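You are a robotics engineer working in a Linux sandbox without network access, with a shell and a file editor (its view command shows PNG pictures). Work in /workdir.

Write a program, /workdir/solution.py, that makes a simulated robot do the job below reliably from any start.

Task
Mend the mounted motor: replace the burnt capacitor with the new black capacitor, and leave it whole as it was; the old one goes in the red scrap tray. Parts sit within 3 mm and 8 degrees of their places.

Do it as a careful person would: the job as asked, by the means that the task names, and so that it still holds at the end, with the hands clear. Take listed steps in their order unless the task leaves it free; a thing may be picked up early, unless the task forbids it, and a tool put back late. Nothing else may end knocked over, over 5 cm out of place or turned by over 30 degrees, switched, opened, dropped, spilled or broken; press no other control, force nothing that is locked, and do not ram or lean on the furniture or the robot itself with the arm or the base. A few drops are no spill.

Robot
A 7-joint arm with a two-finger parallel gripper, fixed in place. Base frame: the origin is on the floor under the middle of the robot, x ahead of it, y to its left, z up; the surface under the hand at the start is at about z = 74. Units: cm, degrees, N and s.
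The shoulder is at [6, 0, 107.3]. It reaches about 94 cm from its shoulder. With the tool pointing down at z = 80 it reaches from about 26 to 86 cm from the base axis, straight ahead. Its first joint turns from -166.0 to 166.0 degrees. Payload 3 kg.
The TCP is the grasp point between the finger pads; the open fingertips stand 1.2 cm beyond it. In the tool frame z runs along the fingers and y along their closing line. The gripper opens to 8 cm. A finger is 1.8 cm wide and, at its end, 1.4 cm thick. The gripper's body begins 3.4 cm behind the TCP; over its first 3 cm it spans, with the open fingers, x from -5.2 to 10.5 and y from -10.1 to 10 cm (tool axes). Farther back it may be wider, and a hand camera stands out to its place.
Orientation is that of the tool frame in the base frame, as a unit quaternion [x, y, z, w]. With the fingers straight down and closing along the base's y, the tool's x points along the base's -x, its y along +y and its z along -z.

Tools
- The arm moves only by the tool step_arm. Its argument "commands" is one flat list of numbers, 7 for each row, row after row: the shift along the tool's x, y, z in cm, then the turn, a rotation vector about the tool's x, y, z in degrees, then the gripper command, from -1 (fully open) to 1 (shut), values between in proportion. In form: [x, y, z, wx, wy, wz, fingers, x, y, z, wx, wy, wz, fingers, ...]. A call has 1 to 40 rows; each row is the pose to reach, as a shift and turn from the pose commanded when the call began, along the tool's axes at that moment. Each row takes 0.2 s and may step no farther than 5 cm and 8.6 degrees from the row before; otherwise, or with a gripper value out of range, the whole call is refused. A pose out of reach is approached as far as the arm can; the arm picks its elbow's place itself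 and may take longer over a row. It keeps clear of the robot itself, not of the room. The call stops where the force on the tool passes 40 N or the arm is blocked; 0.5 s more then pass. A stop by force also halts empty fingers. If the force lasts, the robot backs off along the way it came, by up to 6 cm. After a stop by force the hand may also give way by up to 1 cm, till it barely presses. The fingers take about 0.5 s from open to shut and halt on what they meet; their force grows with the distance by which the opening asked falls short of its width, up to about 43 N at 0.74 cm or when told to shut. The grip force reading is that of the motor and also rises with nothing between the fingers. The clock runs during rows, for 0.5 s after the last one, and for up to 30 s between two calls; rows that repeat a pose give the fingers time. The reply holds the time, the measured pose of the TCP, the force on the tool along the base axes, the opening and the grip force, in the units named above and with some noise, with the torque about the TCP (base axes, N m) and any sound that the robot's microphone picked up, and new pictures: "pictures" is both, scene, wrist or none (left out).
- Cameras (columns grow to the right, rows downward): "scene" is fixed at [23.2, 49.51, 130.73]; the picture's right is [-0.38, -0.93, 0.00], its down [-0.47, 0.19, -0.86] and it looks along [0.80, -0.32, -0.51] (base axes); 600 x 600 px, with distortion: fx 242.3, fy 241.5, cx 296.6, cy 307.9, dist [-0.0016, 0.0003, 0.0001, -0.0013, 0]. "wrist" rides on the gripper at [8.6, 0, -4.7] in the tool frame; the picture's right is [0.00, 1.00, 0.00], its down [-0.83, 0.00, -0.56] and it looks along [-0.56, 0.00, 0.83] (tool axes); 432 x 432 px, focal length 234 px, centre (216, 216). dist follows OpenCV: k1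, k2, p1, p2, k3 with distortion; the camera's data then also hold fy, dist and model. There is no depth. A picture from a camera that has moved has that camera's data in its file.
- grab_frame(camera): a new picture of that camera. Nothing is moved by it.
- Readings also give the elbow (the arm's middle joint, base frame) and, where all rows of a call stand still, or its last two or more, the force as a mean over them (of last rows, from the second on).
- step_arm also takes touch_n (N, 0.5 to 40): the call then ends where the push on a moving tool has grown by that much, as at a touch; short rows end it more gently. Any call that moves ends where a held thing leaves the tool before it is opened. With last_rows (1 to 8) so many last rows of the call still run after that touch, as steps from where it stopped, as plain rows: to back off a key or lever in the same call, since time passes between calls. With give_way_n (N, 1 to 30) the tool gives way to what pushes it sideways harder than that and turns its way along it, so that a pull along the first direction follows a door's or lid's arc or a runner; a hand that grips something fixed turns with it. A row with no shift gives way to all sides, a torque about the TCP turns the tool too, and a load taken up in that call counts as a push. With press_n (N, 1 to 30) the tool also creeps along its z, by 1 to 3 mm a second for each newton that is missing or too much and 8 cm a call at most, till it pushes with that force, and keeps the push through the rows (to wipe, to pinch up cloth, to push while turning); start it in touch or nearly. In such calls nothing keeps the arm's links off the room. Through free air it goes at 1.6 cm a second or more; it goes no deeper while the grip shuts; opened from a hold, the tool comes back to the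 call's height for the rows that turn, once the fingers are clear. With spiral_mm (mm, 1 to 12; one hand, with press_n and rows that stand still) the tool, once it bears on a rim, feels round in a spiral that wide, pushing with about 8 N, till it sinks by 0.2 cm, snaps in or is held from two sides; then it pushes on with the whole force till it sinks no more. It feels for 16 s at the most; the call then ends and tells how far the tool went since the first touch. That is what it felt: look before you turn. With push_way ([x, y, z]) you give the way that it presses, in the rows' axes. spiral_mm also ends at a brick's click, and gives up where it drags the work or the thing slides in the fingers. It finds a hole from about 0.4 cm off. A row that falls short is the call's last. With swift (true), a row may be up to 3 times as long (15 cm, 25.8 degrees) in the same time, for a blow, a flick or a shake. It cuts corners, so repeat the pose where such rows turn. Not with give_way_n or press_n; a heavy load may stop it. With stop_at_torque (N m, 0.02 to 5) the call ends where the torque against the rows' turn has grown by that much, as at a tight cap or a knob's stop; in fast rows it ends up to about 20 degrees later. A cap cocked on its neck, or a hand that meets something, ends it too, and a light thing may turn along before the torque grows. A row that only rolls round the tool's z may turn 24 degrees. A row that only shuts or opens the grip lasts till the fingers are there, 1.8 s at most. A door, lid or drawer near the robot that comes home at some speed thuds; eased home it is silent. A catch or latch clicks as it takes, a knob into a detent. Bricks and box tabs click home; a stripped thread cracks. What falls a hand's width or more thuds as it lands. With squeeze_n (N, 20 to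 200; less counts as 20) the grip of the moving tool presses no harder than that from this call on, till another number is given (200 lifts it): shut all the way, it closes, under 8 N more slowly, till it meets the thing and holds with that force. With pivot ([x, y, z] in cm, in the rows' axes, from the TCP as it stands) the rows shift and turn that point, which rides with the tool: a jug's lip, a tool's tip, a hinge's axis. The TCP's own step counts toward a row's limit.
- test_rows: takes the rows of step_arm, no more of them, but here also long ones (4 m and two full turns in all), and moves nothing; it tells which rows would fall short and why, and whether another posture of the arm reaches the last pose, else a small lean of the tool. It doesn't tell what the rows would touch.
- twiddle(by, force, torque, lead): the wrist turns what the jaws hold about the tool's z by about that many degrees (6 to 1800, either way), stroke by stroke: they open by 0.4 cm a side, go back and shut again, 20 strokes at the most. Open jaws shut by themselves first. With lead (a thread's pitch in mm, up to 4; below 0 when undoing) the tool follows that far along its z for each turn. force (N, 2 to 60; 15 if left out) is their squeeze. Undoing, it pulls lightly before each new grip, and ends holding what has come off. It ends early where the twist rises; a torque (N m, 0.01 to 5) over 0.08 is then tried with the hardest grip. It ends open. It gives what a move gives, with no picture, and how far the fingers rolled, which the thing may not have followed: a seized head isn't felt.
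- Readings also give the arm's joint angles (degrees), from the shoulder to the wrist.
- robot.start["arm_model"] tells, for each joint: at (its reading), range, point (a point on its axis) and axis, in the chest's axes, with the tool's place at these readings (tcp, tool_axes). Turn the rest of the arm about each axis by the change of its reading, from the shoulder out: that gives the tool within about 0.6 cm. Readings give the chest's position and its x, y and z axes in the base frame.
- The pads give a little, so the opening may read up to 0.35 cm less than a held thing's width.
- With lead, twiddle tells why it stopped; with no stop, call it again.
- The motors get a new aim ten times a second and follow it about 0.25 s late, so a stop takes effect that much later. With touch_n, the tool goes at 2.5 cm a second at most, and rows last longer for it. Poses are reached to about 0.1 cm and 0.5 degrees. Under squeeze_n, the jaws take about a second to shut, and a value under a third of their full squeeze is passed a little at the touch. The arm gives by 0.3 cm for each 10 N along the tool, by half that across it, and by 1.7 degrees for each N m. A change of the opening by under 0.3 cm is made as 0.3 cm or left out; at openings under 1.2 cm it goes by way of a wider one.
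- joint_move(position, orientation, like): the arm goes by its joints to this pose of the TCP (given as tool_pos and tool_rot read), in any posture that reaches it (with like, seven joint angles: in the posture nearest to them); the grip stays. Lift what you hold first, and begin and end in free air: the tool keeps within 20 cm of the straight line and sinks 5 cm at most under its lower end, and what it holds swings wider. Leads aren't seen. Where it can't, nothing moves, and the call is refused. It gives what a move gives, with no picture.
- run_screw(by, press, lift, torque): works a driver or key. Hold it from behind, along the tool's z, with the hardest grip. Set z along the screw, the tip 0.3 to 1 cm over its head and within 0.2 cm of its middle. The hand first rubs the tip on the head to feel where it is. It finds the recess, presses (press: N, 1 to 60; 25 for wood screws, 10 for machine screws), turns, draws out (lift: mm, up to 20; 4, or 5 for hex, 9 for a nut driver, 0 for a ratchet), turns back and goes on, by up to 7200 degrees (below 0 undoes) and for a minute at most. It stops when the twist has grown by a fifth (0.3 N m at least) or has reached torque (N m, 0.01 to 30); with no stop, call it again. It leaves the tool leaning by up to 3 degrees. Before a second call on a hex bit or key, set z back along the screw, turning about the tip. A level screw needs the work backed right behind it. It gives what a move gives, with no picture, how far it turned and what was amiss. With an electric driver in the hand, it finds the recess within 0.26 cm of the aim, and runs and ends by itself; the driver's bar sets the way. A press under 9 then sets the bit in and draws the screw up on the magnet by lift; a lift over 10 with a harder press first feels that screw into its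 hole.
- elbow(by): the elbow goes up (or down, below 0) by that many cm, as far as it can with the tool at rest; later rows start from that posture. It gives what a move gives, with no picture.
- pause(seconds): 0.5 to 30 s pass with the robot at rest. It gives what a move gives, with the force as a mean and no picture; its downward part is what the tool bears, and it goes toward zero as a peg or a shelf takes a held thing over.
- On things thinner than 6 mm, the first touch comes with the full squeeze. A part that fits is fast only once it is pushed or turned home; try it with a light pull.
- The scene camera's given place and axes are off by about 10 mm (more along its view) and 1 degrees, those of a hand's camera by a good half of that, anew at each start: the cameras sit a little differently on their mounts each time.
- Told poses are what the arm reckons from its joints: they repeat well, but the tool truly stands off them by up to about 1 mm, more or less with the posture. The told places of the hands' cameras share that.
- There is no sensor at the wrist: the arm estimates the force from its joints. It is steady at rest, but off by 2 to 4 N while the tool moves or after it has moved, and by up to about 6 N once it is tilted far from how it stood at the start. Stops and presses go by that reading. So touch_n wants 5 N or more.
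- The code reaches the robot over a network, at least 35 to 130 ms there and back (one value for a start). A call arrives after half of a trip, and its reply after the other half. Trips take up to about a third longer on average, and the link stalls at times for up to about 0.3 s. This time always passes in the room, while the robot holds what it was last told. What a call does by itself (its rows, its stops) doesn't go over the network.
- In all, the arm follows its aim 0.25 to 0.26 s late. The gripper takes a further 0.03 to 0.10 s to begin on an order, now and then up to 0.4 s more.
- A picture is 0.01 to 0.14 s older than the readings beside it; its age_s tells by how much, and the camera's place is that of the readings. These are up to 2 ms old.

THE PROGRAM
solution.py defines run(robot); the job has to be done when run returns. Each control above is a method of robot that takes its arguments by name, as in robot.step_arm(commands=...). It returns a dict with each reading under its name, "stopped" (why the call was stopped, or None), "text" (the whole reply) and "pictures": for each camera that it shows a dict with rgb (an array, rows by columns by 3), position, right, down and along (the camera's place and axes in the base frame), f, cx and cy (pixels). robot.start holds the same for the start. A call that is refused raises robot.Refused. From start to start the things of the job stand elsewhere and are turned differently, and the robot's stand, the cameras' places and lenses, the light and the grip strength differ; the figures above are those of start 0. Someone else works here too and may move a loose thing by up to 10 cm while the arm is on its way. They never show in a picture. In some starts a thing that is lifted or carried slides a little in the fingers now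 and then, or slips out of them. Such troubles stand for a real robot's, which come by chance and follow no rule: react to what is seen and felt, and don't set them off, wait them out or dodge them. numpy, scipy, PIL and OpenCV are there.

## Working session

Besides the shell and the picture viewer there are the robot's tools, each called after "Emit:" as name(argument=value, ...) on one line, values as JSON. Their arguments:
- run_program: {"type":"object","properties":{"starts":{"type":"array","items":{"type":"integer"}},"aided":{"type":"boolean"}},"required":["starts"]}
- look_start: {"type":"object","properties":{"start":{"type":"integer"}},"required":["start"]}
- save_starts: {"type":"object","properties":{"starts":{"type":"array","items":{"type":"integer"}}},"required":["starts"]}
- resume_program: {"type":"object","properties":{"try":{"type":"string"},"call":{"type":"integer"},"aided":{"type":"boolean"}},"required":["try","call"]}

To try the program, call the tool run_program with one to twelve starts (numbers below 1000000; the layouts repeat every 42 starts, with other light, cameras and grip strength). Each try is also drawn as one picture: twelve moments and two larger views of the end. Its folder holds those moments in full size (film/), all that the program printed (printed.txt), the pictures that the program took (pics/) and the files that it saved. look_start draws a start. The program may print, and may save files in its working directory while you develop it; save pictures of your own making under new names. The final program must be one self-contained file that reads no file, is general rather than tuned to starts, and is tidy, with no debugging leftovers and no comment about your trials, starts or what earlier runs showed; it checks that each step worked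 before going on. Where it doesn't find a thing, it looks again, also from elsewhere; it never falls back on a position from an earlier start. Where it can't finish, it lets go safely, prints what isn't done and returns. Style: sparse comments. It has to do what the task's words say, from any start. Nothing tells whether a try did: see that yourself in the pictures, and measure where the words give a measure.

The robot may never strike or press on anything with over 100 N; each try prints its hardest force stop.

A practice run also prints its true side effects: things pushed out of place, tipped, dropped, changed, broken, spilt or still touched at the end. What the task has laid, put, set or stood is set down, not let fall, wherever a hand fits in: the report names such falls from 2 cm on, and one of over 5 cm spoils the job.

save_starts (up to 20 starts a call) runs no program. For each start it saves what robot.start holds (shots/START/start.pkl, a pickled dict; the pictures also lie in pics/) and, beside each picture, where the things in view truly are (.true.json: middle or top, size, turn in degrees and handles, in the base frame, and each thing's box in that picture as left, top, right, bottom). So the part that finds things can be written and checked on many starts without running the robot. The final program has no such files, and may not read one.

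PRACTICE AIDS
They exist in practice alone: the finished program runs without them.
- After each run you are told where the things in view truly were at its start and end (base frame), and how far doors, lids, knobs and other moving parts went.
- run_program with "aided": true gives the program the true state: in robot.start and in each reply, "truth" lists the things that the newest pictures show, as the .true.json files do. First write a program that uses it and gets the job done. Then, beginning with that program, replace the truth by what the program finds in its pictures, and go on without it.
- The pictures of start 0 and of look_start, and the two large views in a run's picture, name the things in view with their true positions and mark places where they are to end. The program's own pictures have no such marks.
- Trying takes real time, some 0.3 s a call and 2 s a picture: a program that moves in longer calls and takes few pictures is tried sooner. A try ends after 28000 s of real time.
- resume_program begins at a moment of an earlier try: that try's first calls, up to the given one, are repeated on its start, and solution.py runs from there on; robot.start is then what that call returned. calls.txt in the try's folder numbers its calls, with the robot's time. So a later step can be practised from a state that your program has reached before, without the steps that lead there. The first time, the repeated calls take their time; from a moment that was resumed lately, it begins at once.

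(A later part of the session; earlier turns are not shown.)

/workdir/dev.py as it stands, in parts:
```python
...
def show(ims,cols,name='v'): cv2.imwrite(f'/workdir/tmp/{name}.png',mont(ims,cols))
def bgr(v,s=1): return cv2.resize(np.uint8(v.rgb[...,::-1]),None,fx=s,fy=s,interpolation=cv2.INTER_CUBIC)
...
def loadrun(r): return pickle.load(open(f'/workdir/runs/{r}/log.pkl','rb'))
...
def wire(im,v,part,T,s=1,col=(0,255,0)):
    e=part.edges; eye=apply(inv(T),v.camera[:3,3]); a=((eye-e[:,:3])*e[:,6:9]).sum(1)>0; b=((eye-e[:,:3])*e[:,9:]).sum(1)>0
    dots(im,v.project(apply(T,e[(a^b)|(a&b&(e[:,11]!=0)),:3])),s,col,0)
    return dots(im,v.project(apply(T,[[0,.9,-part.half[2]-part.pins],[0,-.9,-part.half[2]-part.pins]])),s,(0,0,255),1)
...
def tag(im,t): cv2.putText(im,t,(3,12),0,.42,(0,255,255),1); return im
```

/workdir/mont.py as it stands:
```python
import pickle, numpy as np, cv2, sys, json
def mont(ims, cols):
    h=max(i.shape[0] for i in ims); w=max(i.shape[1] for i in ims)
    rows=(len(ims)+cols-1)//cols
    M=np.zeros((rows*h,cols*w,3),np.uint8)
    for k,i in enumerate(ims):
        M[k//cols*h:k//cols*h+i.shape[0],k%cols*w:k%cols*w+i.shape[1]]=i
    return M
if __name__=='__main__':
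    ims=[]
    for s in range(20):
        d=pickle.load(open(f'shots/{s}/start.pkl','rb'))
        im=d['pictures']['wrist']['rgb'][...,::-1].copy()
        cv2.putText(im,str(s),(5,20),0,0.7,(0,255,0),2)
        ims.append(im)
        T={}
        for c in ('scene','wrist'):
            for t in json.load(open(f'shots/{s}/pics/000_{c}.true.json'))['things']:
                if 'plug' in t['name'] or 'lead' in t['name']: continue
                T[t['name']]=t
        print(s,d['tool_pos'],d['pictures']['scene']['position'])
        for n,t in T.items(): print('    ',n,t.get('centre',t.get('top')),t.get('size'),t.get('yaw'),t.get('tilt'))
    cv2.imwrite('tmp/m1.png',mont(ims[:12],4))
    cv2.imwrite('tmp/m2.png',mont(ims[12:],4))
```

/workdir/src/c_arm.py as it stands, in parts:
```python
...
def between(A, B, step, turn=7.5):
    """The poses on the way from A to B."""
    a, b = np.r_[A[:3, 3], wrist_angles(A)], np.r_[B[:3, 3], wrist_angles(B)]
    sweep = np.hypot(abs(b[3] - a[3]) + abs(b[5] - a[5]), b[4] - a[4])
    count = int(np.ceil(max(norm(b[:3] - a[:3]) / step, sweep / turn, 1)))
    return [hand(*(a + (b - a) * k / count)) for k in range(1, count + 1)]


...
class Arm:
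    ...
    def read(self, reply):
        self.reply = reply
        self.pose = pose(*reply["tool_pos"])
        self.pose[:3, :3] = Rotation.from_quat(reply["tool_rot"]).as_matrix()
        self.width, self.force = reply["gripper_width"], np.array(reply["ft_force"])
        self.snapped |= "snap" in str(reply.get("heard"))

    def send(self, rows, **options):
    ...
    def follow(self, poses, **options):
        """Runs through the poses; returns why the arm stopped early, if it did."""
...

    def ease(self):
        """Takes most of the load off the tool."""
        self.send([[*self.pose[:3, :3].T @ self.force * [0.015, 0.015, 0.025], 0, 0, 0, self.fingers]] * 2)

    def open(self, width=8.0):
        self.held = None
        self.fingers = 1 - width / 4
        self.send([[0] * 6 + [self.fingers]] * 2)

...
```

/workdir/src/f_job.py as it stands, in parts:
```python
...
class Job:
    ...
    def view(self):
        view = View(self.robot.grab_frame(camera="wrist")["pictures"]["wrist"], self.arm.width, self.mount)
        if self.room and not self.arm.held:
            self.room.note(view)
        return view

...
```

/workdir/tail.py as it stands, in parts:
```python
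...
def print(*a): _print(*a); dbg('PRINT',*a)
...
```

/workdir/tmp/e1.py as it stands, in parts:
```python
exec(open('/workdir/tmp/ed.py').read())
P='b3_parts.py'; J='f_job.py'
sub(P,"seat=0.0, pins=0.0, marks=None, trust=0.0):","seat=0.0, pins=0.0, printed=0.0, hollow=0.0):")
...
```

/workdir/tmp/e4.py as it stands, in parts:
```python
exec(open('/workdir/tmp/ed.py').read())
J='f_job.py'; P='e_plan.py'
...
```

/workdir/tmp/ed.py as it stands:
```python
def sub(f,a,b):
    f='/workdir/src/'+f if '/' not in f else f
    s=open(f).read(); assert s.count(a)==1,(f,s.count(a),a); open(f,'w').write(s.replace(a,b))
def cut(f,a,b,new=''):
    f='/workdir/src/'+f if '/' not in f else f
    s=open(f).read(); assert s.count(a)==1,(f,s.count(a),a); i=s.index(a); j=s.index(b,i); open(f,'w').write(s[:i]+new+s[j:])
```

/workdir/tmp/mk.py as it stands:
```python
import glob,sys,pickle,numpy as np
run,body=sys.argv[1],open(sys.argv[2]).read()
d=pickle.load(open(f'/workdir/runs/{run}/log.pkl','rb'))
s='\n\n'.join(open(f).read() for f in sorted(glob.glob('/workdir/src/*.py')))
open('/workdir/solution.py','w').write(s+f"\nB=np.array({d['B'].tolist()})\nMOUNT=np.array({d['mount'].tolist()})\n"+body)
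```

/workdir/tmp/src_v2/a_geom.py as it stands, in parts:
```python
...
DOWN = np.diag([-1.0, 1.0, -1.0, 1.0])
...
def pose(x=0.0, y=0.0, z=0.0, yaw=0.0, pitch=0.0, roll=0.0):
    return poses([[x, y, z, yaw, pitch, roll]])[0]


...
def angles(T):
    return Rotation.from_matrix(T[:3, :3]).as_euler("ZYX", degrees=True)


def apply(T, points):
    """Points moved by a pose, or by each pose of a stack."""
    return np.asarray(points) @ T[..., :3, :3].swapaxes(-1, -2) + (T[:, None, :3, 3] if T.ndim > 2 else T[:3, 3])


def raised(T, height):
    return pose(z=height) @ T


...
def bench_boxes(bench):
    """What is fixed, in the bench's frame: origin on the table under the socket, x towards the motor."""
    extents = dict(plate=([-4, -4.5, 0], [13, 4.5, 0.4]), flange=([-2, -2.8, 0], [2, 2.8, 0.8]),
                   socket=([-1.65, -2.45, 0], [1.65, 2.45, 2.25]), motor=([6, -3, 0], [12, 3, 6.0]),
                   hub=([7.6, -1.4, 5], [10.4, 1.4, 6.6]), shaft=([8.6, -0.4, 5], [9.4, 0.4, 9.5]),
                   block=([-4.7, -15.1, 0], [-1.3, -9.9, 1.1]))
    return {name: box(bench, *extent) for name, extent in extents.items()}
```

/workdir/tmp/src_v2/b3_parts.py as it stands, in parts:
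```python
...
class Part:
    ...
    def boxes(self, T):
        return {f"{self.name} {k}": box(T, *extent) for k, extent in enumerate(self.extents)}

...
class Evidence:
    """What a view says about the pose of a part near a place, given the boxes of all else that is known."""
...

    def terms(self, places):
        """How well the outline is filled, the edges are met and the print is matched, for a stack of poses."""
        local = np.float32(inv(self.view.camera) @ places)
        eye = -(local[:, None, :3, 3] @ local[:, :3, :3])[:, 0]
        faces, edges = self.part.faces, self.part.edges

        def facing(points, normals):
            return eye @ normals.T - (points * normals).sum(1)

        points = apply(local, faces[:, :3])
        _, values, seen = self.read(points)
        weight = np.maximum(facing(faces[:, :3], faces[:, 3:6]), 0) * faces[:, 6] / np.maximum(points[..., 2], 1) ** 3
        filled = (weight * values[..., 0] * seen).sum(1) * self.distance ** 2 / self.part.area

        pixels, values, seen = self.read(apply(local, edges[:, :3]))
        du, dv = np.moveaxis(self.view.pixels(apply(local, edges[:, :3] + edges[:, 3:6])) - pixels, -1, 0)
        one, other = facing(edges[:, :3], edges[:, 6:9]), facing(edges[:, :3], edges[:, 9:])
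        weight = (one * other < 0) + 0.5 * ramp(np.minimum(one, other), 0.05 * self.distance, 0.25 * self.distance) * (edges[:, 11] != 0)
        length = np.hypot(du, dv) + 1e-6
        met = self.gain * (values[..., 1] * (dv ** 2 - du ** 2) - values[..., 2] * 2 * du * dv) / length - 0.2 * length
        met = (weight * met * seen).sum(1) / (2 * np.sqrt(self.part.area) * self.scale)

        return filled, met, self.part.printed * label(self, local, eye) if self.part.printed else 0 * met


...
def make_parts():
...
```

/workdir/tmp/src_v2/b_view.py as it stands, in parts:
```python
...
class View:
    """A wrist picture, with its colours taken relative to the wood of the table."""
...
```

```bash
cd /workdir && awk '$1>140' runs/044_start59/log.txt | grep -v letgo | cut -c1-170; ls runs/044_start59 runs/044_start59/pics | head -20
```

```text
 143.0   track burnt capacitor 0.94 (-0.01 -0.00 3.40|yaw 0.6 tilt 0.0 roll 0.0) d 0.01 0.6 ERR 0.06 -0.19 -0.04 tilt 0.0 v 27
 144.7   track burnt capacitor 0.87 (-0.03 -0.03 3.40|yaw 0.9 tilt 0.0 roll 0.0) d 0.04 0.9 ERR 0.03 -0.21 -0.04 tilt 0.0 v 28
 147.4   feel True left 0.05 (0.04 -0.03 4.33|-0.3 0.1 0.2) [0.4, 0.2, -1.1]  
 151.7   shut 3.79 [-17.7, 48.6, -12.5, 90.9, 14.2, 41.6, 8.6]
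 153.5   heard pop
 153.5 PLACE burnt capacitor tray (-2.74 14.37 2.62|yaw -5.5 tilt 24.0 roll 0.0) hand (-3.15 14.46 3.46|-5.5 -24.0 0.0) cpu 0.0
 155.2 PRINT Trying again: the part slipped out of the fingers.
 168.5 search burnt capacitor 0.89 (6.35 8.38 0.93|yaw -63.4 tilt 90.0 roll 0.0) ERR 0.12 -0.14 -0.05 tilt 0.0 v 31 cpu 11.9
 192.7 search burnt capacitor 1.06 (6.33 8.33 0.93|yaw -63.8 tilt 90.3 roll 1.0) ERR 0.10 -0.19 -0.06 tilt 0.3 v 34 cpu 10.7
 192.7 PICK burnt capacitor tray hand (6.05 8.87 1.54|-63.9 -6.3 1.0) off [0.62 0.   0.6 ] w 3.8 5.6 refused 0 cpu 0.5
 212.4   track burnt capacitor 1.06 (6.29 8.31 0.93|yaw -62.3 tilt 90.3 roll 1.0) d 0.04 1.6 ERR 0.07 -0.20 -0.06 tilt 0.3 v 35
 214.2   track burnt capacitor -0.60 (8.06 7.80 0.93|yaw -62.7 tilt 90.3 roll 1.0) d 1.84 0.5 ERR -1.05 -7.29 -0.06 tilt 0.3 v 36
 214.2 PRINT Trying again: the burnt capacitor is not where it was.
 226.4 search burnt capacitor 1.01 (9.23 15.03 0.94|yaw -64.0 tilt 90.0 roll 0.0) ERR 0.11 -0.07 -0.05 tilt 0.0 v 39 cpu 11.9
 226.4 PICK burnt capacitor tray hand (9.34 14.59 2.00|26.0 -12.0 -0.0) off [ 1.06 -0.09 -0.45] w 3.9 5.7 refused 11 cpu 3.0
 248.0   track burnt capacitor 1.01 (9.23 15.02 0.94|yaw -64.1 tilt 90.0 roll 0.0) d 0.01 0.0 ERR 0.11 -0.08 -0.05 tilt 0.0 v 40
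 249.8   track burnt capacitor 0.69 (9.20 14.96 0.94|yaw -64.3 tilt 90.0 roll 0.0) d 0.07 0.2 ERR 0.08 -0.14 -0.05 tilt 0.0 v 41
 252.2   feel True left 0.04 (9.29 14.49 1.97|25.5 -11.8 0.0) [-0.7, 0.3, -1.1]  
 253.5   shut 3.81 [-20.5, 78.8, -0.8, 39.5, 1.4, 49.9, -1.9]
 255.0 PLACE burnt capacitor tray (-2.74 14.37 1.39|yaw -95.5 tilt 90.0 roll 0.0) hand (-2.90 13.91 2.41|-5.5 -12.0 0.0) cpu 0.0
 257.5   carried (-2.98 13.95 5.60|-5.7 -12.2 -0.2) bottom 3.6
 257.5   track burnt capacitor 0.83 (-2.89 14.27 4.62|yaw -97.0 tilt 89.8 roll 2.1) d 0.15 2.1 ERR -0.03 -0.21 0.03 tilt 0.8 v 42
 257.5   track tray 0.84 (-2.79 14.38 1.49|yaw 114.7 tilt 0.0 roll 0.0) d 0.04 0.2 ERR -0.01 -0.09 1.10 tilt 0.0 v 42
 261.6   feel True left 0.08 (-2.68 13.98 3.16|-4.0 -10.1 -0.0) [0.1, 0.4, -0.8]  
 263.8   feel True left 0.74 (-2.72 14.10 2.41|-4.0 -10.2 -0.2) [-0.4, 0.3, 1.0] 8: the force on the tool changed by as much as was asked; th 
 271.5   track burnt capacitor 1.10 (-2.57 14.44 1.39|yaw -93.2 tilt 90.0 roll -0.0) d 0.19 2.3 ERR 0.11 -0.12 0.00 tilt 0.0 v 44
 271.5 PICK new capacitor seat hand (-3.03 -12.51 3.53|-0.9 0.0 0.0) off [0.   0.   0.93] w 3.8 5.6 refused 0 cpu 0.2
 277.5   track new capacitor 2.14 (-3.04 -12.52 2.60|yaw 179.3 tilt 0.0 roll 0.0) d 0.02 0.2 ERR 0.04 -0.19 0.06 tilt 0.0 v 45
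 279.3   track new capacitor 2.23 (-3.05 -12.55 2.60|yaw 179.2 tilt 0.0 roll 0.0) d 0.02 0.1 ERR 0.03 -0.21 0.06 tilt 0.0 v 46
 282.0   feel True left 0.06 (-3.07 -12.52 3.48|-0.7 -0.2 -0.2) [1.1, 1.4, -0.8]  
 286.3   shut 3.79 [-31.3, 41.3, -7.4, 105.5, 8.4, 33.7, 1.8]
 288.2 PLACE new capacitor seat (0.00 0.00 3.40|yaw 180.0 tilt 0.0 roll 0.0) hand (-0.02 0.02 4.36|-0.0 0.0 0.0) cpu 0.0
 290.9 PRINT Trying again: the part slipped out of the fingers.
 302.6 search new capacitor 1.89 (2.87 -5.67 1.23|yaw 155.2 tilt 92.5 roll -6.0) ERR 0.11 -0.15 -0.04 tilt -0.5 v 49 cpu 12.9
 302.6 PICK new capacitor seat hand (2.23 -5.50 2.32|-25.8 -9.5 6.1) off [ 1.06 -0.   -0.69] w 3.8 5.6 refused 0 cpu 0.5
 323.1   track new capacitor 1.93 (2.88 -5.69 1.23|yaw 155.3 tilt 92.5 roll -6.0) d 0.02 0.1 ERR 0.12 -0.18 -0.04 tilt -0.5 v 50
 324.8   track new capacitor 1.77 (2.84 -5.70 1.23|yaw 155.3 tilt 92.5 roll -6.0) d 0.04 0.0 ERR 0.08 -0.19 -0.04 tilt -0.5 v 51
 327.3   feel True left 0.05 (2.20 -5.55 2.37|-25.6 -9.6 6.1) [-0.5, 1.0, -0.5]  
 328.7   shut 3.72 [-22.5, 49.2, -11.0, 97.1, 17.2, 23.7, 26.0]
 330.2 PRINT Trying again: the part slipped out of the fingers.
 341.9 search new capacitor 1.64 (2.92 -5.61 1.20|yaw 155.3 tilt 92.4 roll -6.5) ERR 0.09 -0.17 -0.07 tilt -0.6 v 54 cpu 12.5
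 341.9 PICK new capacitor seat hand (2.28 -5.45 2.28|-25.8 -9.5 6.6) off [ 1.06 -0.   -0.69] w 3.8 5.6 refused 0 cpu 0.6
 361.8   track new capacitor 1.96 (2.97 -5.66 1.20|yaw 155.3 tilt 92.4 roll -6.5) d 0.07 0.0 ERR 0.14 -0.22 -0.07 tilt -0.6 v 55
 363.6   track new capacitor 1.80 (2.96 -5.67 1.20|yaw 155.5 tilt 92.4 roll -6.5) d 0.02 0.2 ERR 0.13 -0.23 -0.07 tilt -0.6 v 56
 366.1   feel True left 0.07 (2.33 -5.57 2.31|-25.5 -9.8 6.8) [0.3, 1.6, 0.5]  
 370.4   shut 3.72 [-21.6, 49.6, -12.0, 97.0, 19.9, 23.4, 24.4]
 371.9 PLACE new capacitor table (-19.00 -12.00 0.99|yaw -180.0 tilt 90.0 roll 0.0) hand (-19.72 -11.98 2.03|0.0 -12.0 -0.0) cpu 0.0
 375.3 PRINT Trying again: the part slipped out of the fingers.
 389.1 search new capacitor 1.96 (-16.51 -11.14 0.96|yaw 177.0 tilt 90.0 roll -0.0) ERR 0.05 -0.10 -0.03 tilt 0.0 v 59 cpu 9.1
 389.1 PICK new capacitor seat hand (-15.58 -11.18 1.58|-3.0 52.0 -0.0) off [0.62 0.   0.93] w 3.8 5.6 refused 0 cpu 0.5
 405.0   track new capacitor 1.24 (-16.43 -11.10 0.96|yaw 178.2 tilt 90.0 roll -0.0) d 0.09 1.2 ERR 0.13 -0.07 -0.03 tilt 0.0 v 60
 406.7   track new capacitor 1.41 (-16.48 -11.09 0.96|yaw 177.6 tilt 90.0 roll -0.0) d 0.05 0.7 ERR 0.08 -0.06 -0.03 tilt 0.0 v 61
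 409.5   feel True left 0.05 (-15.54 -11.09 1.57|-2.2 52.2 0.5) [3.3, 0.7, 1.9]  
 412.9   shut 3.79 [-25.2, 57.1, -16.9, 82.6, 18.9, 95.6, -1.5]
 414.3 PLACE new capacitor block (-3.00 -12.50 2.60|yaw 180.0 tilt 0.0 roll 0.0) hand (-3.64 -12.49 3.56|-0.0 -38.0 -0.0) cpu 0.0
 417.3 PRINT Trying again: the part slipped out of the fingers.
 430.3 search new capacitor 1.69 (-8.60 -11.03 0.95|yaw 177.5 tilt 90.0 roll -0.0) ERR 0.04 -0.15 -0.04 tilt 0.0 v 64 cpu 10.6
 430.3 PICK new capacitor seat hand (-7.37 -11.08 1.90|-2.5 42.0 -0.0) off [ 0.95 -0.    1.23] w 3.8 5.6 refused 0 cpu 0.4
 446.7   track new capacitor 1.60 (-8.60 -11.03 0.95|yaw 177.3 tilt 90.0 roll -0.0) d 0.01 0.2 ERR 0.05 -0.15 -0.04 tilt 0.0 v 65
 448.4   track new capacitor 2.02 (-8.62 -11.06 0.95|yaw 177.2 tilt 90.0 roll -0.0) d 0.04 0.1 ERR 0.02 -0.17 -0.04 tilt 0.0 v 66
 451.0   feel True left 0.10 (-7.42 -11.02 1.92|-2.8 41.9 -0.0) [1.7, 0.6, 2.1]  
 453.3   shut 3.72 [-29.7, 63.2, -14.4, 66.4, 17.5, 94.5, 0.9]
 454.8 PLACE new capacitor block (-3.00 -12.50 2.59|yaw -180.0 tilt 7.0 roll 0.0) hand (-3.84 -12.55 3.96|-0.0 -41.0 -0.0) cpu 0.0
 458.7   carried (-3.87 -12.55 5.63|-0.2 -40.9 0.2) bottom 1.9
 458.7   track new capacitor 1.89 (-3.04 -12.60 4.20|yaw -177.6 tilt 7.1 roll -0.6) d 0.07 2.3 ERR 0.12 -0.12 -0.03 tilt 0.1 v 67
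 461.0   feel True left 0.05 (-3.82 -12.42 5.31|-1.5 -41.3 -1.2) [-0.8, 1.3, -3.6]  
 461.0   track new capacitor 1.95 (-2.92 -12.51 3.91|yaw 179.8 tilt 6.7 roll 0.2) d 0.03 0.0 ERR 0.11 -0.18 -0.03 tilt -0.3 v 68
 467.1   feel False left 1.53 (-3.85 -12.49 4.84|-1.3 -41.2 -1.1) [-0.4, 2.3, -0.4] 3: the force on the tool changed by as much as was asked; th 
 470.4   press (10,) {'spiral_mm': 4} False (-3.77 -12.43 4.03|-1.8 -42.5 -0.2) [-2.1, 2.5, -1.3] 3: it sank and bears again, or is held from two sides; the c 
 479.1   track new capacitor 2.08 (-3.07 -12.52 2.60|yaw 178.6 tilt 0.0 roll 0.0) d 0.07 1.4 ERR 0.01 -0.18 0.06 tilt 0.0 v 70
 479.1 PICK new capacitor seat hand (-3.07 -12.52 3.53|-1.4 0.0 -0.0) off [0.   0.   0.93] w 3.8 5.6 refused 0 cpu 0.2
 483.7   track new capacitor 2.13 (-3.07 -12.54 2.60|yaw 178.3 tilt 0.0 roll 0.0) d 0.02 0.3 ERR 0.01 -0.20 0.06 tilt 0.0 v 71
 485.4   track new capacitor 2.24 (-3.08 -12.53 2.60|yaw 178.5 tilt 0.0 roll 0.0) d 0.02 0.2 ERR -0.00 -0.19 0.06 tilt 0.0 v 72
 488.1   feel True left 0.08 (-3.05 -12.54 3.60|-1.6 0.2 -0.1) [1.7, 0.0, 0.6]  
 491.5   shut 3.79 [-24.2, 42.4, -14.8, 104.9, 17.1, 35.1, -2.7]
 493.3 PLACE new capacitor seat (0.00 0.00 3.40|yaw 180.0 tilt 0.0 roll 0.0) hand (0.01 0.02 4.35|-0.0 0.0 0.0) cpu 0.0
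 496.1   carried (-0.04 -0.02 6.27|-0.2 -0.1 0.3) bottom 2.9
 496.1   track new capacitor 1.36 (-0.27 -0.09 5.51|yaw -177.0 tilt 0.9 roll -1.3) d 0.28 3.1 ERR -0.21 -0.12 0.17 tilt -0.1 v 73
 496.1 PLACE new capacitor seat (0.00 0.00 3.40|yaw 180.0 tilt 0.0 roll 0.0) hand (0.25 0.02 4.19|-3.2 -0.1 -0.9) cpu 0.0
 498.9   carried (0.36 0.10 6.10|-2.9 -0.2 -1.0) bottom 2.9
 498.9   track new capacitor 1.53 (0.35 -0.02 5.22|yaw 176.9 tilt 2.5 roll 2.0) d 0.26 3.9 ERR 0.07 -0.15 -0.02 tilt 0.5 v 74
 498.9 PLACE new capacitor seat (0.00 0.00 3.40|yaw 180.0 tilt 0.0 roll 0.0) hand (0.04 0.03 4.29|0.1 1.5 1.0) cpu 0.0
 501.6   carried (-0.01 0.02 6.26|-0.1 1.6 1.1) bottom 3.0
 501.6   track new capacitor 1.79 (-0.06 -0.07 5.38|yaw 179.5 tilt 0.0 roll -0.6) d 0.03 0.0 ERR 0.08 -0.18 0.04 tilt -2.0 v 75
 504.0   feel True left 0.12 (0.06 -0.02 5.48|0.3 1.6 0.2) [0.0, 0.9, 0.0]  
 504.0   track new capacitor 1.86 (0.01 -0.13 4.64|yaw -179.5 tilt 0.0 roll 0.1) d 0.01 0.0 ERR 0.07 -0.17 0.01 tilt -2.0 v 76
 510.8   press (28,) {'spiral_mm': 3} True (0.05 0.07 4.32|0.1 1.5 0.5) [-3.2, 3.3, 5.8] 3: it sank and bears again, or is held from two sides; the c snap
 518.0   track new capacitor 1.41 (0.03 0.01 3.40|yaw -179.0 tilt 0.0 roll 0.0) d 0.03 1.0 ERR 0.10 -0.18 -0.04 tilt -1.0 v 78
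 518.0 PICK cover seat hand (-9.42 2.96 3.28|-0.0 0.0 0.0) off [0.   0.   0.94] w 5.6 7.3999999999999995 refused 0 cpu 0.6
 523.5   track cover 1.19 (-9.42 2.95 2.34|yaw -0.1 tilt 0.0 roll 0.0) d 0.01 0.1 ERR 0.05 -0.12 0.05 tilt 0.0 v 79
 525.2   track cover 1.06 (-9.41 2.95 2.34|yaw -0.5 tilt 0.0 roll 0.0) d 0.01 0.4 ERR 0.06 -0.12 0.05 tilt 0.0 v 80
 528.3   feel True left 0.04 (-9.38 2.98 3.28|-0.6 -0.1 0.0) [1.0, 2.4, 0.6]  
 529.7   shut 5.6 [-10.6, 39.4, -12.5, 110.8, 15.2, 31.3, 12.3]
 531.2 PLACE cover seat (0.00 0.00 3.15|yaw 0.0 tilt 0.0 roll 0.0) hand (0.02 0.03 4.08|0.0 0.0 0.0) cpu 0.0
 533.7   carried (0.02 -0.03 8.81|-0.0 0.3 -0.2) bottom 5.5
 533.7   track cover 1.16 (-0.04 -0.12 7.88|yaw 0.1 tilt 0.0 roll 0.0) d 0.05 0.0 ERR 0.02 -0.17 -0.01 tilt 0.0 v 81
 537.2   feel True left 0.04 (0.03 0.04 5.93|0.1 -0.2 -0.2) [1.2, 0.6, 0.2]  
 537.2   track cover 0.97 (-0.04 -0.06 5.02|yaw -0.7 tilt 0.0 roll -0.2) d 0.02 0.0 ERR 0.10 -0.17 0.03 tilt 0.0 v 82
 546.3   press (28,) {'spiral_mm': 3} True (0.01 0.06 4.06|0.1 -0.4 -0.2) [-1.8, 0.3, 0.5] 3: it sank and bears again, or is held from two sides; the c snap
 553.2   track cover 1.01 (-0.02 -0.04 3.15|yaw 0.3 tilt 0.0 roll 0.0) d 0.05 0.3 ERR 0.04 -0.23 -0.04 tilt 0.0 v 84
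 556.3   track burnt capacitor 1.01 (-2.57 14.45 1.39|yaw -92.8 tilt 90.0 roll -0.0) d 0.01 0.4 ERR 0.11 -0.11 0.00 tilt 0.0 v 85
 559.3   track cover 0.88 (0.06 -0.00 3.15|yaw 0.1 tilt 0.0 roll 0.0) d 0.06 0.1 ERR 0.13 -0.19 -0.04 tilt 0.0 v 86
 561.2 PRINT The motor is mended and the burnt capacitor is in the tray.
 561.2 END cpu 162
runs/044_start59:
calls.txt
film
film.png
log.pkl
log.txt
pics
printed.txt
solution.py

runs/044_start59/pics:
000_scene.json
000_scene.png
000_wrist.json
000_wrist.png
001_wrist.json
001_wrist.png
004_wrist.json
004_wrist.png
007_wrist.json
```

```bash
cd /workdir && cat runs/044_start54/printed.txt; grep -n -E " 20[3-9]\.[0-9] s" runs/044_start54/calls.txt; grep -E " 2(4[0-9]|5[0-9])\.[0-9] s" runs/044_start55/calls.txt; grep -E " 2(8[5-9]|9[0-9])\.[0-9] s" runs/044_start59/calls.txt; cat > tmp/v1.py <<'P'
exec(open('/workdir/dev.py').read())
d=loadrun('044_start61'); ims=[]
new=make_parts()[0]
for k in (14,15,19,20):
    e=d['log'][k]; v=View(e['pic'],e['w'],d['mount']); im=bgr(v)
    T=e['poses']['new capacitor']
    ims.append(tag(wire(im,v,new,T),str(k)))
show(ims,2)
P
python tmp/v1.py
```

```text
Trying again: the part slipped out of the fingers.
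Trying again: the cover is not where it was.
The motor is mended and the burnt capacitor is in the tray.
146:146 204.6 s step_arm
147:147 204.8 s test_rows
148:148 207.2 s step_arm
149:149 208.2 s step_arm
150:150 209.6 s step_arm
151:151 209.8 s test_rows
164 240.3 s step_arm
165 240.5 s grab_frame
166 244.6 s step_arm
167 247.6 s step_arm
168 250.7 s step_arm
169 251.7 s step_arm
170 253.8 s step_arm
171 255.0 s step_arm
172 256.4 s step_arm
173 257.7 s step_arm
174 257.9 s test_rows
211 285.0 s step_arm
212 286.3 s step_arm
213 288.2 s step_arm
214 288.4 s test_rows
215 290.9 s step_arm
216 292.1 s step_arm
217 293.4 s step_arm
218 293.6 s test_rows
219 296.1 s step_arm
220 296.2 s grab_frame
221 296.5 s test_rows
222 299.4 s step_arm
223 299.4 s grab_frame
224 299.7 s test_rows
```

View /workdir/tmp/v.png

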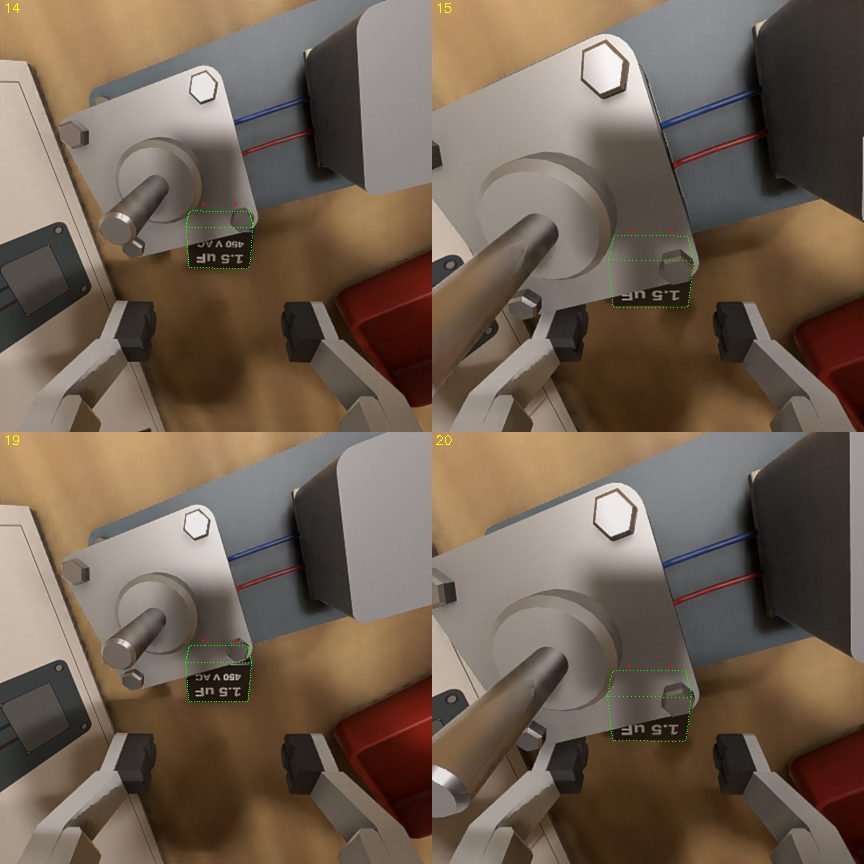

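```bash
cd /workdir && cat > tmp/body_t.py <<'P'
def run(robot):
    arm=Arm(robot); print(robot.start['text'][:900]); print(np.round((inv(B)@arm.pose)[:3,3],2))
    o=robot.grab_frame(camera='wrist'); robot.grab_frame(camera='scene')
    for t in o.get('truth',[]):
        if 'capacitor' in t['name']: print(t['name'],np.round(apply(inv(B),t['centre']),2),t.get('tilt'))
P
python tmp/mk.py 044_start54 tmp/body_t.py
```

```text
(no output)
```

Emit:
resume_program(try="044_start54", call=148, aided=true)

```text
start 54: the program ran to its end; ended at 207 s after 2 calls; force stops 1, the hardest at 68 N; side effects: new capacitor is still touched; picture: runs/045_start54/film.png
truly, at the start (base frame, cm): new black capacitor middle [50.6, 11.6, 75.0], turned -127.0 degrees; grey capacitor cover middle [60.7, 29.0, 77.2], turned -90.0 degrees; scrap tray top [64.8, 43.5, 74.4], turned -93.0 degrees; green plug middle [54.3, 5.1, 74.6], turned 90.0 degrees; red scrap tray middle [64.8, 43.5, 75.5], turned -93.0 degrees; brown plug middle [54.3, 0.9, 74.6], turned 90.0 degrees; green lead middle [66.2, 5.1, 74.3]; yellow plug middle [54.3, -3.3, 74.6], turned 90.0 degrees
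truly, at the end (base frame, cm): new black capacitor middle [60.7, 26.6, 77.9], turned 91.0 degrees; grey capacitor cover middle [51.2, 32.1, 76.3], turned -90.0 degrees; burnt capacitor middle [65.2, 43.3, 75.4], turned -95.0 degrees; scrap tray top [64.8, 43.5, 74.4], turned -93.0 degrees; red scrap tray middle [64.8, 43.5, 75.5], turned -93.0 degrees; green lead middle [66.2, 5.1, 74.3]; green plug middle [54.3, 5.1, 74.6], turned 90.0 degrees; brown lead middle [66.2, 0.9, 74.3]; brown plug middle [54.3, 0.9, 74.6], turned 90.0 degrees; green plug middle [78.1, 5.1, 74.6], turned 90.0 degrees; leaflet middle [88.6, 42.4, 87.3], turned -79.0 degrees; yellow lead middle [66.2, -3.4, 74.3]; yellow plug middle [54.3, -3.3, 74.6], turned 90.0 degrees; brown plug middle [78.1, 0.9, 74.6], turned 90.0 degrees; yellow plug middle [78.1, -3.3, 74.6], turned 90.0 degrees; blue lead middle [66.2, -7.5, 74.3]
t: 207.2
tool_pos: [60.91, 26.77, 81.8]
tool_rot: [0.011, 1.0, -0.013, 0.003]
ft_force: [1.2, -2.5, 19.1]
torque: [-0.03, 0.5, -0.04]
gripper_width: 0.0
finger_force: 21.7
joint angles: [27.5, 32.5, -1.3, 113.1, -1.5, 34.8, 28.9]
elbow: [27.3, 10.92, 129.52]
joints allow a turn about the tool's z of: [120.0, -270.0]
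chest position: [-0.02, 0.01, 107.28]
chest axes: [[1.0, 0.0001, 0.0004], [-0.0001, 1.0, 0.0002], [-0.0004, -0.0002, 1.0]]
stops so far: 1, the hardest at 68 N
stopped in row 9: the force on the tool passed its limit at 68 N (the readings are from after the stop); the commanded pose is now the measured one
[ 0.2  -2.23  7.91]
new black capacitor [-0.01 -2.4   4.01] 39
grey capacitor cover [-9.53  3.07  2.41] 0
burnt capacitor [ 4.44 14.31  1.51] 90
```

```bash
cd /workdir && python tmp/mk.py 044_start59 tmp/body_t.py
```

```text
(no output)
```

Emit:
resume_program(try="044_start59", call=215, aided=true)

```text
start 59: the program ran to its end; ended at 291 s after 2 calls; force stops 1, the hardest at 40 N; side effects: none; picture: runs/046_start59/film.png
truly, at the start (base frame, cm): new black capacitor middle [54.3, -32.4, 75.0], turned 12.0 degrees; grey capacitor cover middle [67.0, -33.0, 77.2], turned -135.0 degrees; scrap tray top [75.2, -21.0, 74.4], turned -110.0 degrees; green plug middle [45.5, -45.4, 74.6], turned 45.0 degrees; brown plug middle [42.6, -48.4, 74.6], turned 45.0 degrees; yellow plug middle [39.6, -51.3, 74.6], turned 45.0 degrees; blue plug middle [36.6, -54.3, 74.6], turned 45.0 degrees; green lead middle [53.9, -53.8, 74.3]
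truly, at the end (base frame, cm): new black capacitor middle [64.8, -38.6, 75.3], turned 20.0 degrees; grey capacitor cover middle [62.4, -24.3, 76.3], turned -135.0 degrees; burnt capacitor middle [75.0, -21.3, 75.4], turned -49.0 degrees; scrap tray top [75.2, -21.0, 74.4], turned -110.0 degrees; red scrap tray middle [75.2, -21.0, 75.5], turned -110.0 degrees; leaflet middle [85.5, -49.0, 87.3], turned -147.0 degrees; green lead middle [53.9, -53.8, 74.3]; green plug middle [45.5, -45.4, 74.6], turned 45.0 degrees; brown lead middle [50.9, -56.8, 74.3]; brown plug middle [42.6, -48.4, 74.6], turned 45.0 degrees; yellow lead middle [47.9, -59.8, 74.3]; yellow plug middle [39.6, -51.3, 74.6], turned 45.0 degrees; blue lead middle [45.0, -62.8, 74.3]; blue plug middle [36.6, -54.3, 74.6], turned 45.0 degrees
t: 290.9
tool_pos: [66.95, -33.18, 80.27]
tool_rot: [0.384, 0.923, 0.0, -0.001]
ft_force: [0.7, 2.1, 1.6]
torque: [-0.34, 0.04, -0.09]
gripper_width: 0.0
finger_force: 28.2
joint angles: [-22.7, 46.0, -6.8, 91.1, 7.2, 43.4, 12.5]
elbow: [31.8, -11.89, 123.3]
joints allow a turn about the tool's z of: [120.0, -250.0]
chest position: [0.01, 0.02, 107.29]
chest axes: [[1.0, 0.0001, 0.0], [-0.0001, 1.0, -0.0001], [0.0, 0.0001, 1.0]]
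stops so far: 1, the hardest at 40 N
stopped in row 9: the held thing left the tool; the commanded pose is now the measured one
[0.03 0.02 6.26]
new black capacitor [ 2.35 -5.33  1.29] 93
grey capacitor cover [-9.47  3.07  2.29] 0
```

```bash
cd /workdir && cat > tmp/body_e.py <<'P'
def run(robot):
    job=Job(robot); arm=job.arm; arm.fingers=1.0; arm.held=arm.width; job.bench=B
    def st(tag): print(tag,np.round((inv(B)@arm.pose)[:3,3],2),np.round(angles(inv(B)@arm.pose@DOWN),1),arm.force,arm.reply['stopped'],round(arm.reply['t'],1))
    st('start'); print(robot.start['text'][-300:])
    arm.ease(); st('eased')
    down=arm.pose
    arm.open(arm.held+1); st('open')
    arm.follow(between(arm.pose,raised(down,1.2),0.7)+[raised(down,1.2)]); st('up')
P
python tmp/mk.py 044_start55 tmp/body_e.py
```

```text
(no output)
```

Emit:
resume_program(try="044_start55", call=168)

```text
start 55: the program ran to its end; ended at 255 s after 3 calls; force stops 0; side effects: none; picture: runs/047_start55/film.png
truly, at the start (base frame, cm): new black capacitor middle [45.6, 34.0, 75.0], turned -53.0 degrees; grey capacitor cover middle [60.7, 34.0, 77.2], turned -90.0 degrees; scrap tray top [64.8, 51.2, 74.4], turned -84.0 degrees; green plug middle [54.3, 10.1, 74.6], turned 90.0 degrees; brown plug middle [54.3, 5.9, 74.6], turned 90.0 degrees; yellow plug middle [54.3, 1.7, 74.6], turned 90.0 degrees; blue plug middle [54.3, -2.5, 74.6], turned 90.0 degrees; green lead middle [66.2, 10.1, 74.3]; brown lead middle [66.2, 5.9, 74.3]
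truly, at the end (base frame, cm): new black capacitor middle [60.7, 34.0, 77.0], turned 90.0 degrees; grey capacitor cover middle [51.2, 37.0, 76.3], turned -91.0 degrees; burnt capacitor middle [63.2, 51.0, 75.4], turned -86.0 degrees; scrap tray top [64.8, 51.2, 74.4], turned -84.0 degrees; red scrap tray middle [64.8, 51.2, 75.5], turned -84.0 degrees; leaflet middle [86.5, 47.1, 87.3], turned -83.0 degrees; green plug middle [78.1, 10.1, 74.6], turned 90.0 degrees; brown plug middle [78.1, 5.9, 74.6], turned 90.0 degrees; yellow plug middle [78.1, 1.7, 74.6], turned 90.0 degrees; blue plug middle [78.1, -2.5, 74.6], turned 90.0 degrees
start [-0.34  0.02  4.24] [ 0.6 -2.8  0.2] [ 0.9  0.8 27.9] None 250.7
th: 3.8
finger_force: 42.1
joint angles: [34.1, 40.1, -2.0, 107.0, 0.0, 30.6, 32.1]
elbow: [28.21, 14.71, 126.2]
joints allow a turn about the tool's z of: [120.0, -270.0]
chest position: [-0.07, -0.04, 107.32]
chest axes: [[1.0, 0.0, 0.0006], [0.0, 1.0, 0.0003], [-0.0006, -0.0003, 1.0]]
heard: snap
eased [-0.36  0.02  4.23] [ 0.6 -2.4  0.1] [ 3.3  3.4 16.6] None 251.8
open [-0.36  0.02  4.22] [ 0.5 -2.4  0.1] [ 0.7 -0.2  1.8] None 253.2
up [-0.74 -0.34  4.43] [ 0.9 -1.3 -0.1] [ 1.1 -1.5 -2.1] None 254.4
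```

```bash
cd /workdir && python - <<'P'
exec(open('tmp/ed.py').read())
cut('c_arm.py','    def ease(','    def open(','''    def ease(self):
        """Takes the load of a press off the tool."""
        for _ in range(5):
            if norm(self.force) > 5:
                self.send([[*self.pose[:3, :3].T @ self.force * [0.02, 0.02, 0.04], 0, 0, 0, self.fingers]] * 2)

''')
P
sed -i "s/    st('start'); print.*/    st('start'); s0=Arm.send\n    def sd(s,*a,**k): r=s0(s,*a,**k); st('  sent'); return r\n    Arm.send=sd/" tmp/body_e.py; python tmp/mk.py 044_start55 tmp/body_e.py
```

```text
(no output)
```

Emit:
resume_program(try="044_start55", call=168)

```text
start 55: the program ran to its end; ended at 257 s after 6 calls; force stops 0; side effects: none; picture: runs/048_start55/film.png
truly, at the start (base frame, cm): new black capacitor middle [45.6, 34.0, 75.0], turned -53.0 degrees; grey capacitor cover middle [60.7, 34.0, 77.2], turned -90.0 degrees; scrap tray top [64.8, 51.2, 74.4], turned -84.0 degrees; green plug middle [54.3, 10.1, 74.6], turned 90.0 degrees; brown plug middle [54.3, 5.9, 74.6], turned 90.0 degrees; yellow plug middle [54.3, 1.7, 74.6], turned 90.0 degrees; blue plug middle [54.3, -2.5, 74.6], turned 90.0 degrees; green lead middle [66.2, 10.1, 74.3]; brown lead middle [66.2, 5.9, 74.3]
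truly, at the end (base frame, cm): new black capacitor middle [60.7, 34.0, 77.0], turned 90.0 degrees; grey capacitor cover middle [51.2, 37.0, 76.3], turned -91.0 degrees; burnt capacitor middle [63.2, 51.0, 75.4], turned -86.0 degrees; scrap tray top [64.8, 51.2, 74.4], turned -84.0 degrees; red scrap tray middle [64.8, 51.2, 75.5], turned -84.0 degrees; leaflet middle [86.5, 47.1, 87.3], turned -83.0 degrees; yellow plug middle [54.3, 1.7, 74.6], turned 90.0 degrees; brown plug middle [78.1, 5.9, 74.6], turned 90.0 degrees; yellow plug middle [78.1, 1.7, 74.6], turned 90.0 degrees; blue plug middle [54.3, -2.5, 74.6], turned 90.0 degrees; blue plug middle [78.1, -2.5, 74.6], turned 90.0 degrees
start [-0.34  0.02  4.24] [ 0.6 -2.8  0.2] [ 0.9  0.8 27.9] None 250.7
  sent [-0.36  0.02  4.23] [ 0.6 -2.4  0.1] [7.9 3.8 8.4] None 251.8
  sent [-0.35  0.02  4.23] [ 0.6 -1.9  0.1] [5.2 3.6 2.3] None 252.8
  sent [-0.35  0.02  4.24] [ 0.6 -1.7  0.1] [3.  2.4 3.4] None 253.8
  sent [-0.34  0.02  4.24] [ 0.6 -1.6 -0. ] [3.2 2.  0.6] None 254.9
eased [-0.34  0.02  4.24] [ 0.6 -1.6 -0. ] [3.2 2.  0.6] None 254.9
  sent [-0.47 -0.09  4.23] [ 0.8 -1.4 -0.1] [1.1 0.  1.3] None 255.9
open [-0.47 -0.09  4.23] [ 0.8 -1.4 -0.1] [1.1 0.  1.3] None 255.9
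  sent [-0.3   0.04  5.41] [ 0.8 -1.4 -0.1] [-0.2  0.4 -3. ] None 257.1
up [-0.3   0.04  5.41] [ 0.8 -1.4 -0.1] [-0.2  0.4 -3. ] None 257.1
```

```bash
cd /workdir && python - <<'P'
exec(open('tmp/ed.py').read())
sub('b3_parts.py','''    def terms(self, places):''','''    def visible(self, place):
        """The share of the part that neither the fingers nor other things hide."""
        local, faces = inv(self.view.camera) @ place, self.part.faces
        facing = ((inv(local)[:3, 3] - faces[:, :3]) * faces[:, 3:6]).sum(1)
        return np.average(self.read(apply(local, faces[:, :3]))[2], weights=np.maximum(facing, 0) * faces[:, 6])

    def terms(self, places):''')
P
cat > tmp/vis.py <<'P'
exec(open('/workdir/dev.py').read())
out=[]
for r in sorted(glob.glob('/workdir/runs/04[34]_*')):
    r=os.path.basename(r); d=loadrun(r); parts=make_parts(); P={p.name:p for p in parts}
    lines=open(f'/workdir/runs/{r}/log.txt').read().splitlines()
    for l in lines:
        w=l.split()
        if w[1]!='track': continue
        name=' '.join(w[2:4]) if w[3]=='capacitor' else w[2]; sc=float(w[4] if w[3]=='capacitor' else w[3]); k=int(w[-1])
        e=d['log'][k]
        T=e['poses'][name]
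        if T is None: continue
        if e['grasp'] is not None and name!='tray': continue
        known=bench_boxes(d['B'])
        for p in parts:
            if p.name!=name and e['poses'][p.name] is not None: known.update(p.boxes(e['poses'][p.name]))
        v=View(e['pic'],e['w'],d['mount']); ev=Evidence(v,P[name],T[:3,3],known)
        out.append((name,r,k,sc,ev.visible(T),e['name']))
pickle.dump(out,open('/workdir/tmp/vis.pkl','wb'))
for name in P:
    a=[o for o in out if o[0]==name]; s=np.array([o[3] for o in a]); v=np.array([o[4] for o in a])
    print(name,len(a),'score pct',np.percentile(s,[0,3,10,50]),'vis pct',np.percentile(v,[0,3,10,50]))
    for o in sorted(a,key=lambda o:o[4])[:9]: print('   lowvis',o[1:3],'%.2f %.2f'%o[3:5],o[5])
    for o in sorted(a,key=lambda o:o[3])[:7]: print('   lowsc',o[1:3],'%.2f %.2f'%o[3:5],o[5])
P
python tmp/vis.py
```

```text
new capacitor 213 score pct [0.    1.131 1.444 2.08 ] vis pct [0.    0.393 0.95  1.   ]
   lowvis ('044_start61', 25) 0.02 0.00 take
   lowvis ('044_start61', 30) 0.04 0.01 take
   lowvis ('044_start61', 35) 0.07 0.02 take
   lowvis ('044_start61', 15) 0.06 0.02 take
   lowvis ('044_start61', 20) 0.14 0.04 take
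   lowvis ('044_start61', 14) 1.12 0.36 take
   lowvis ('044_start61', 24) 1.22 0.38 take
   lowvis ('044_start61', 29) 1.29 0.42 take
   lowvis ('044_start61', 34) 1.36 0.42 take
   lowsc ('044_start52', 8) 0.00 1.00 take
   lowsc ('044_start61', 25) 0.02 0.00 take
   lowsc ('044_start61', 30) 0.04 0.01 take
   lowsc ('044_start61', 15) 0.06 0.02 take
   lowsc ('044_start61', 35) 0.07 0.02 take
   lowsc ('044_start61', 20) 0.14 0.04 take
   lowsc ('044_start61', 14) 1.12 0.36 take
burnt capacitor 65 score pct [-0.6    0.681  0.848  0.98 ] vis pct [0.872 0.94  0.941 0.951]
   lowvis ('044_start59', 36) -0.60 0.87 take
   lowvis ('044_start52', 33) 0.95 0.94 take
   lowvis ('043_start51', 26) 1.00 0.94 take
   lowvis ('043_start46', 26) 0.94 0.94 take
   lowvis ('043_start43', 21) 0.90 0.94 take
   lowvis ('044_start59', 28) 0.87 0.94 take
   lowvis ('044_start54', 26) 1.06 0.94 take
   lowvis ('043_start45', 26) 0.96 0.94 take
   lowvis ('043_start50', 26) 0.94 0.94 take
   lowsc ('044_start59', 36) -0.60 0.87 take
   lowsc ('044_start52', 55) 0.58 1.00 look_at
   lowsc ('044_start59', 41) 0.69 1.00 take
   lowsc ('043_start49', 44) 0.73 1.00 look_at
   lowsc ('043_start48', 34) 0.80 0.95 take
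   lowsc ('044_start57', 25) 0.80 0.95 take
   lowsc ('043_start48', 35) 0.84 0.94 take
cover 146 score pct [-0.7    0.733  0.86   1.04 ] vis pct [1. 1. 1. 1.]
   lowvis ('043_start42', 19) 0.80 1.00 take
   lowvis ('043_start42', 20) 0.95 1.00 take
   lowvis ('043_start42', 23) 1.31 1.00 put
   lowvis ('043_start42', 38) 1.26 1.00 take
   lowvis ('043_start42', 39) 1.24 1.00 take
   lowvis ('043_start42', 43) 1.00 1.00 put
   lowvis ('043_start42', 45) 0.92 1.00 inspect
   lowvis ('043_start43', 14) 0.86 1.00 take
   lowvis ('043_start43', 15) 0.69 1.00 take
   lowsc ('044_start55', 50) -0.70 1.00 take
   lowsc ('044_start54', 47) -0.65 1.00 take
   lowsc ('044_start53', 43) -0.15 1.00 take
   lowsc ('043_start43', 15) 0.69 1.00 take
   lowsc ('043_start48', 57) 0.73 1.00 inspect
   lowsc ('043_start48', 26) 0.74 1.00 take
   lowsc ('043_start48', 55) 0.78 1.00 put
tray 40 score pct [0.54  0.612 0.638 1.025] vis pct [0.759 0.76  0.782 1.   ]
   lowvis ('044_start53', 32) 0.82 0.76 put
   lowvis ('044_start60', 27) 0.86 0.76 put
   lowvis ('044_start54', 27) 0.67 0.76 put
   lowvis ('043_start50', 27) 0.75 0.76 put
   lowvis ('043_start51', 27) 0.94 0.78 put
   lowvis ('044_start57', 27) 0.65 0.80 put
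   lowvis ('044_start62', 27) 0.65 0.83 put
   lowvis ('043_start43', 22) 0.73 0.85 put
   lowvis ('044_start59', 42) 0.84 0.91 put
   lowsc ('043_start46', 27) 0.54 1.00 put
   lowsc ('044_start55', 27) 0.61 1.00 put
   lowsc ('043_start44', 27) 0.62 1.00 put
   lowsc ('043_start47', 27) 0.62 1.00 put
   lowsc ('043_start48', 36) 0.64 1.00 put
   lowsc ('044_start57', 27) 0.65 0.80 put
   lowsc ('044_start62', 27) 0.65 0.83 put
```

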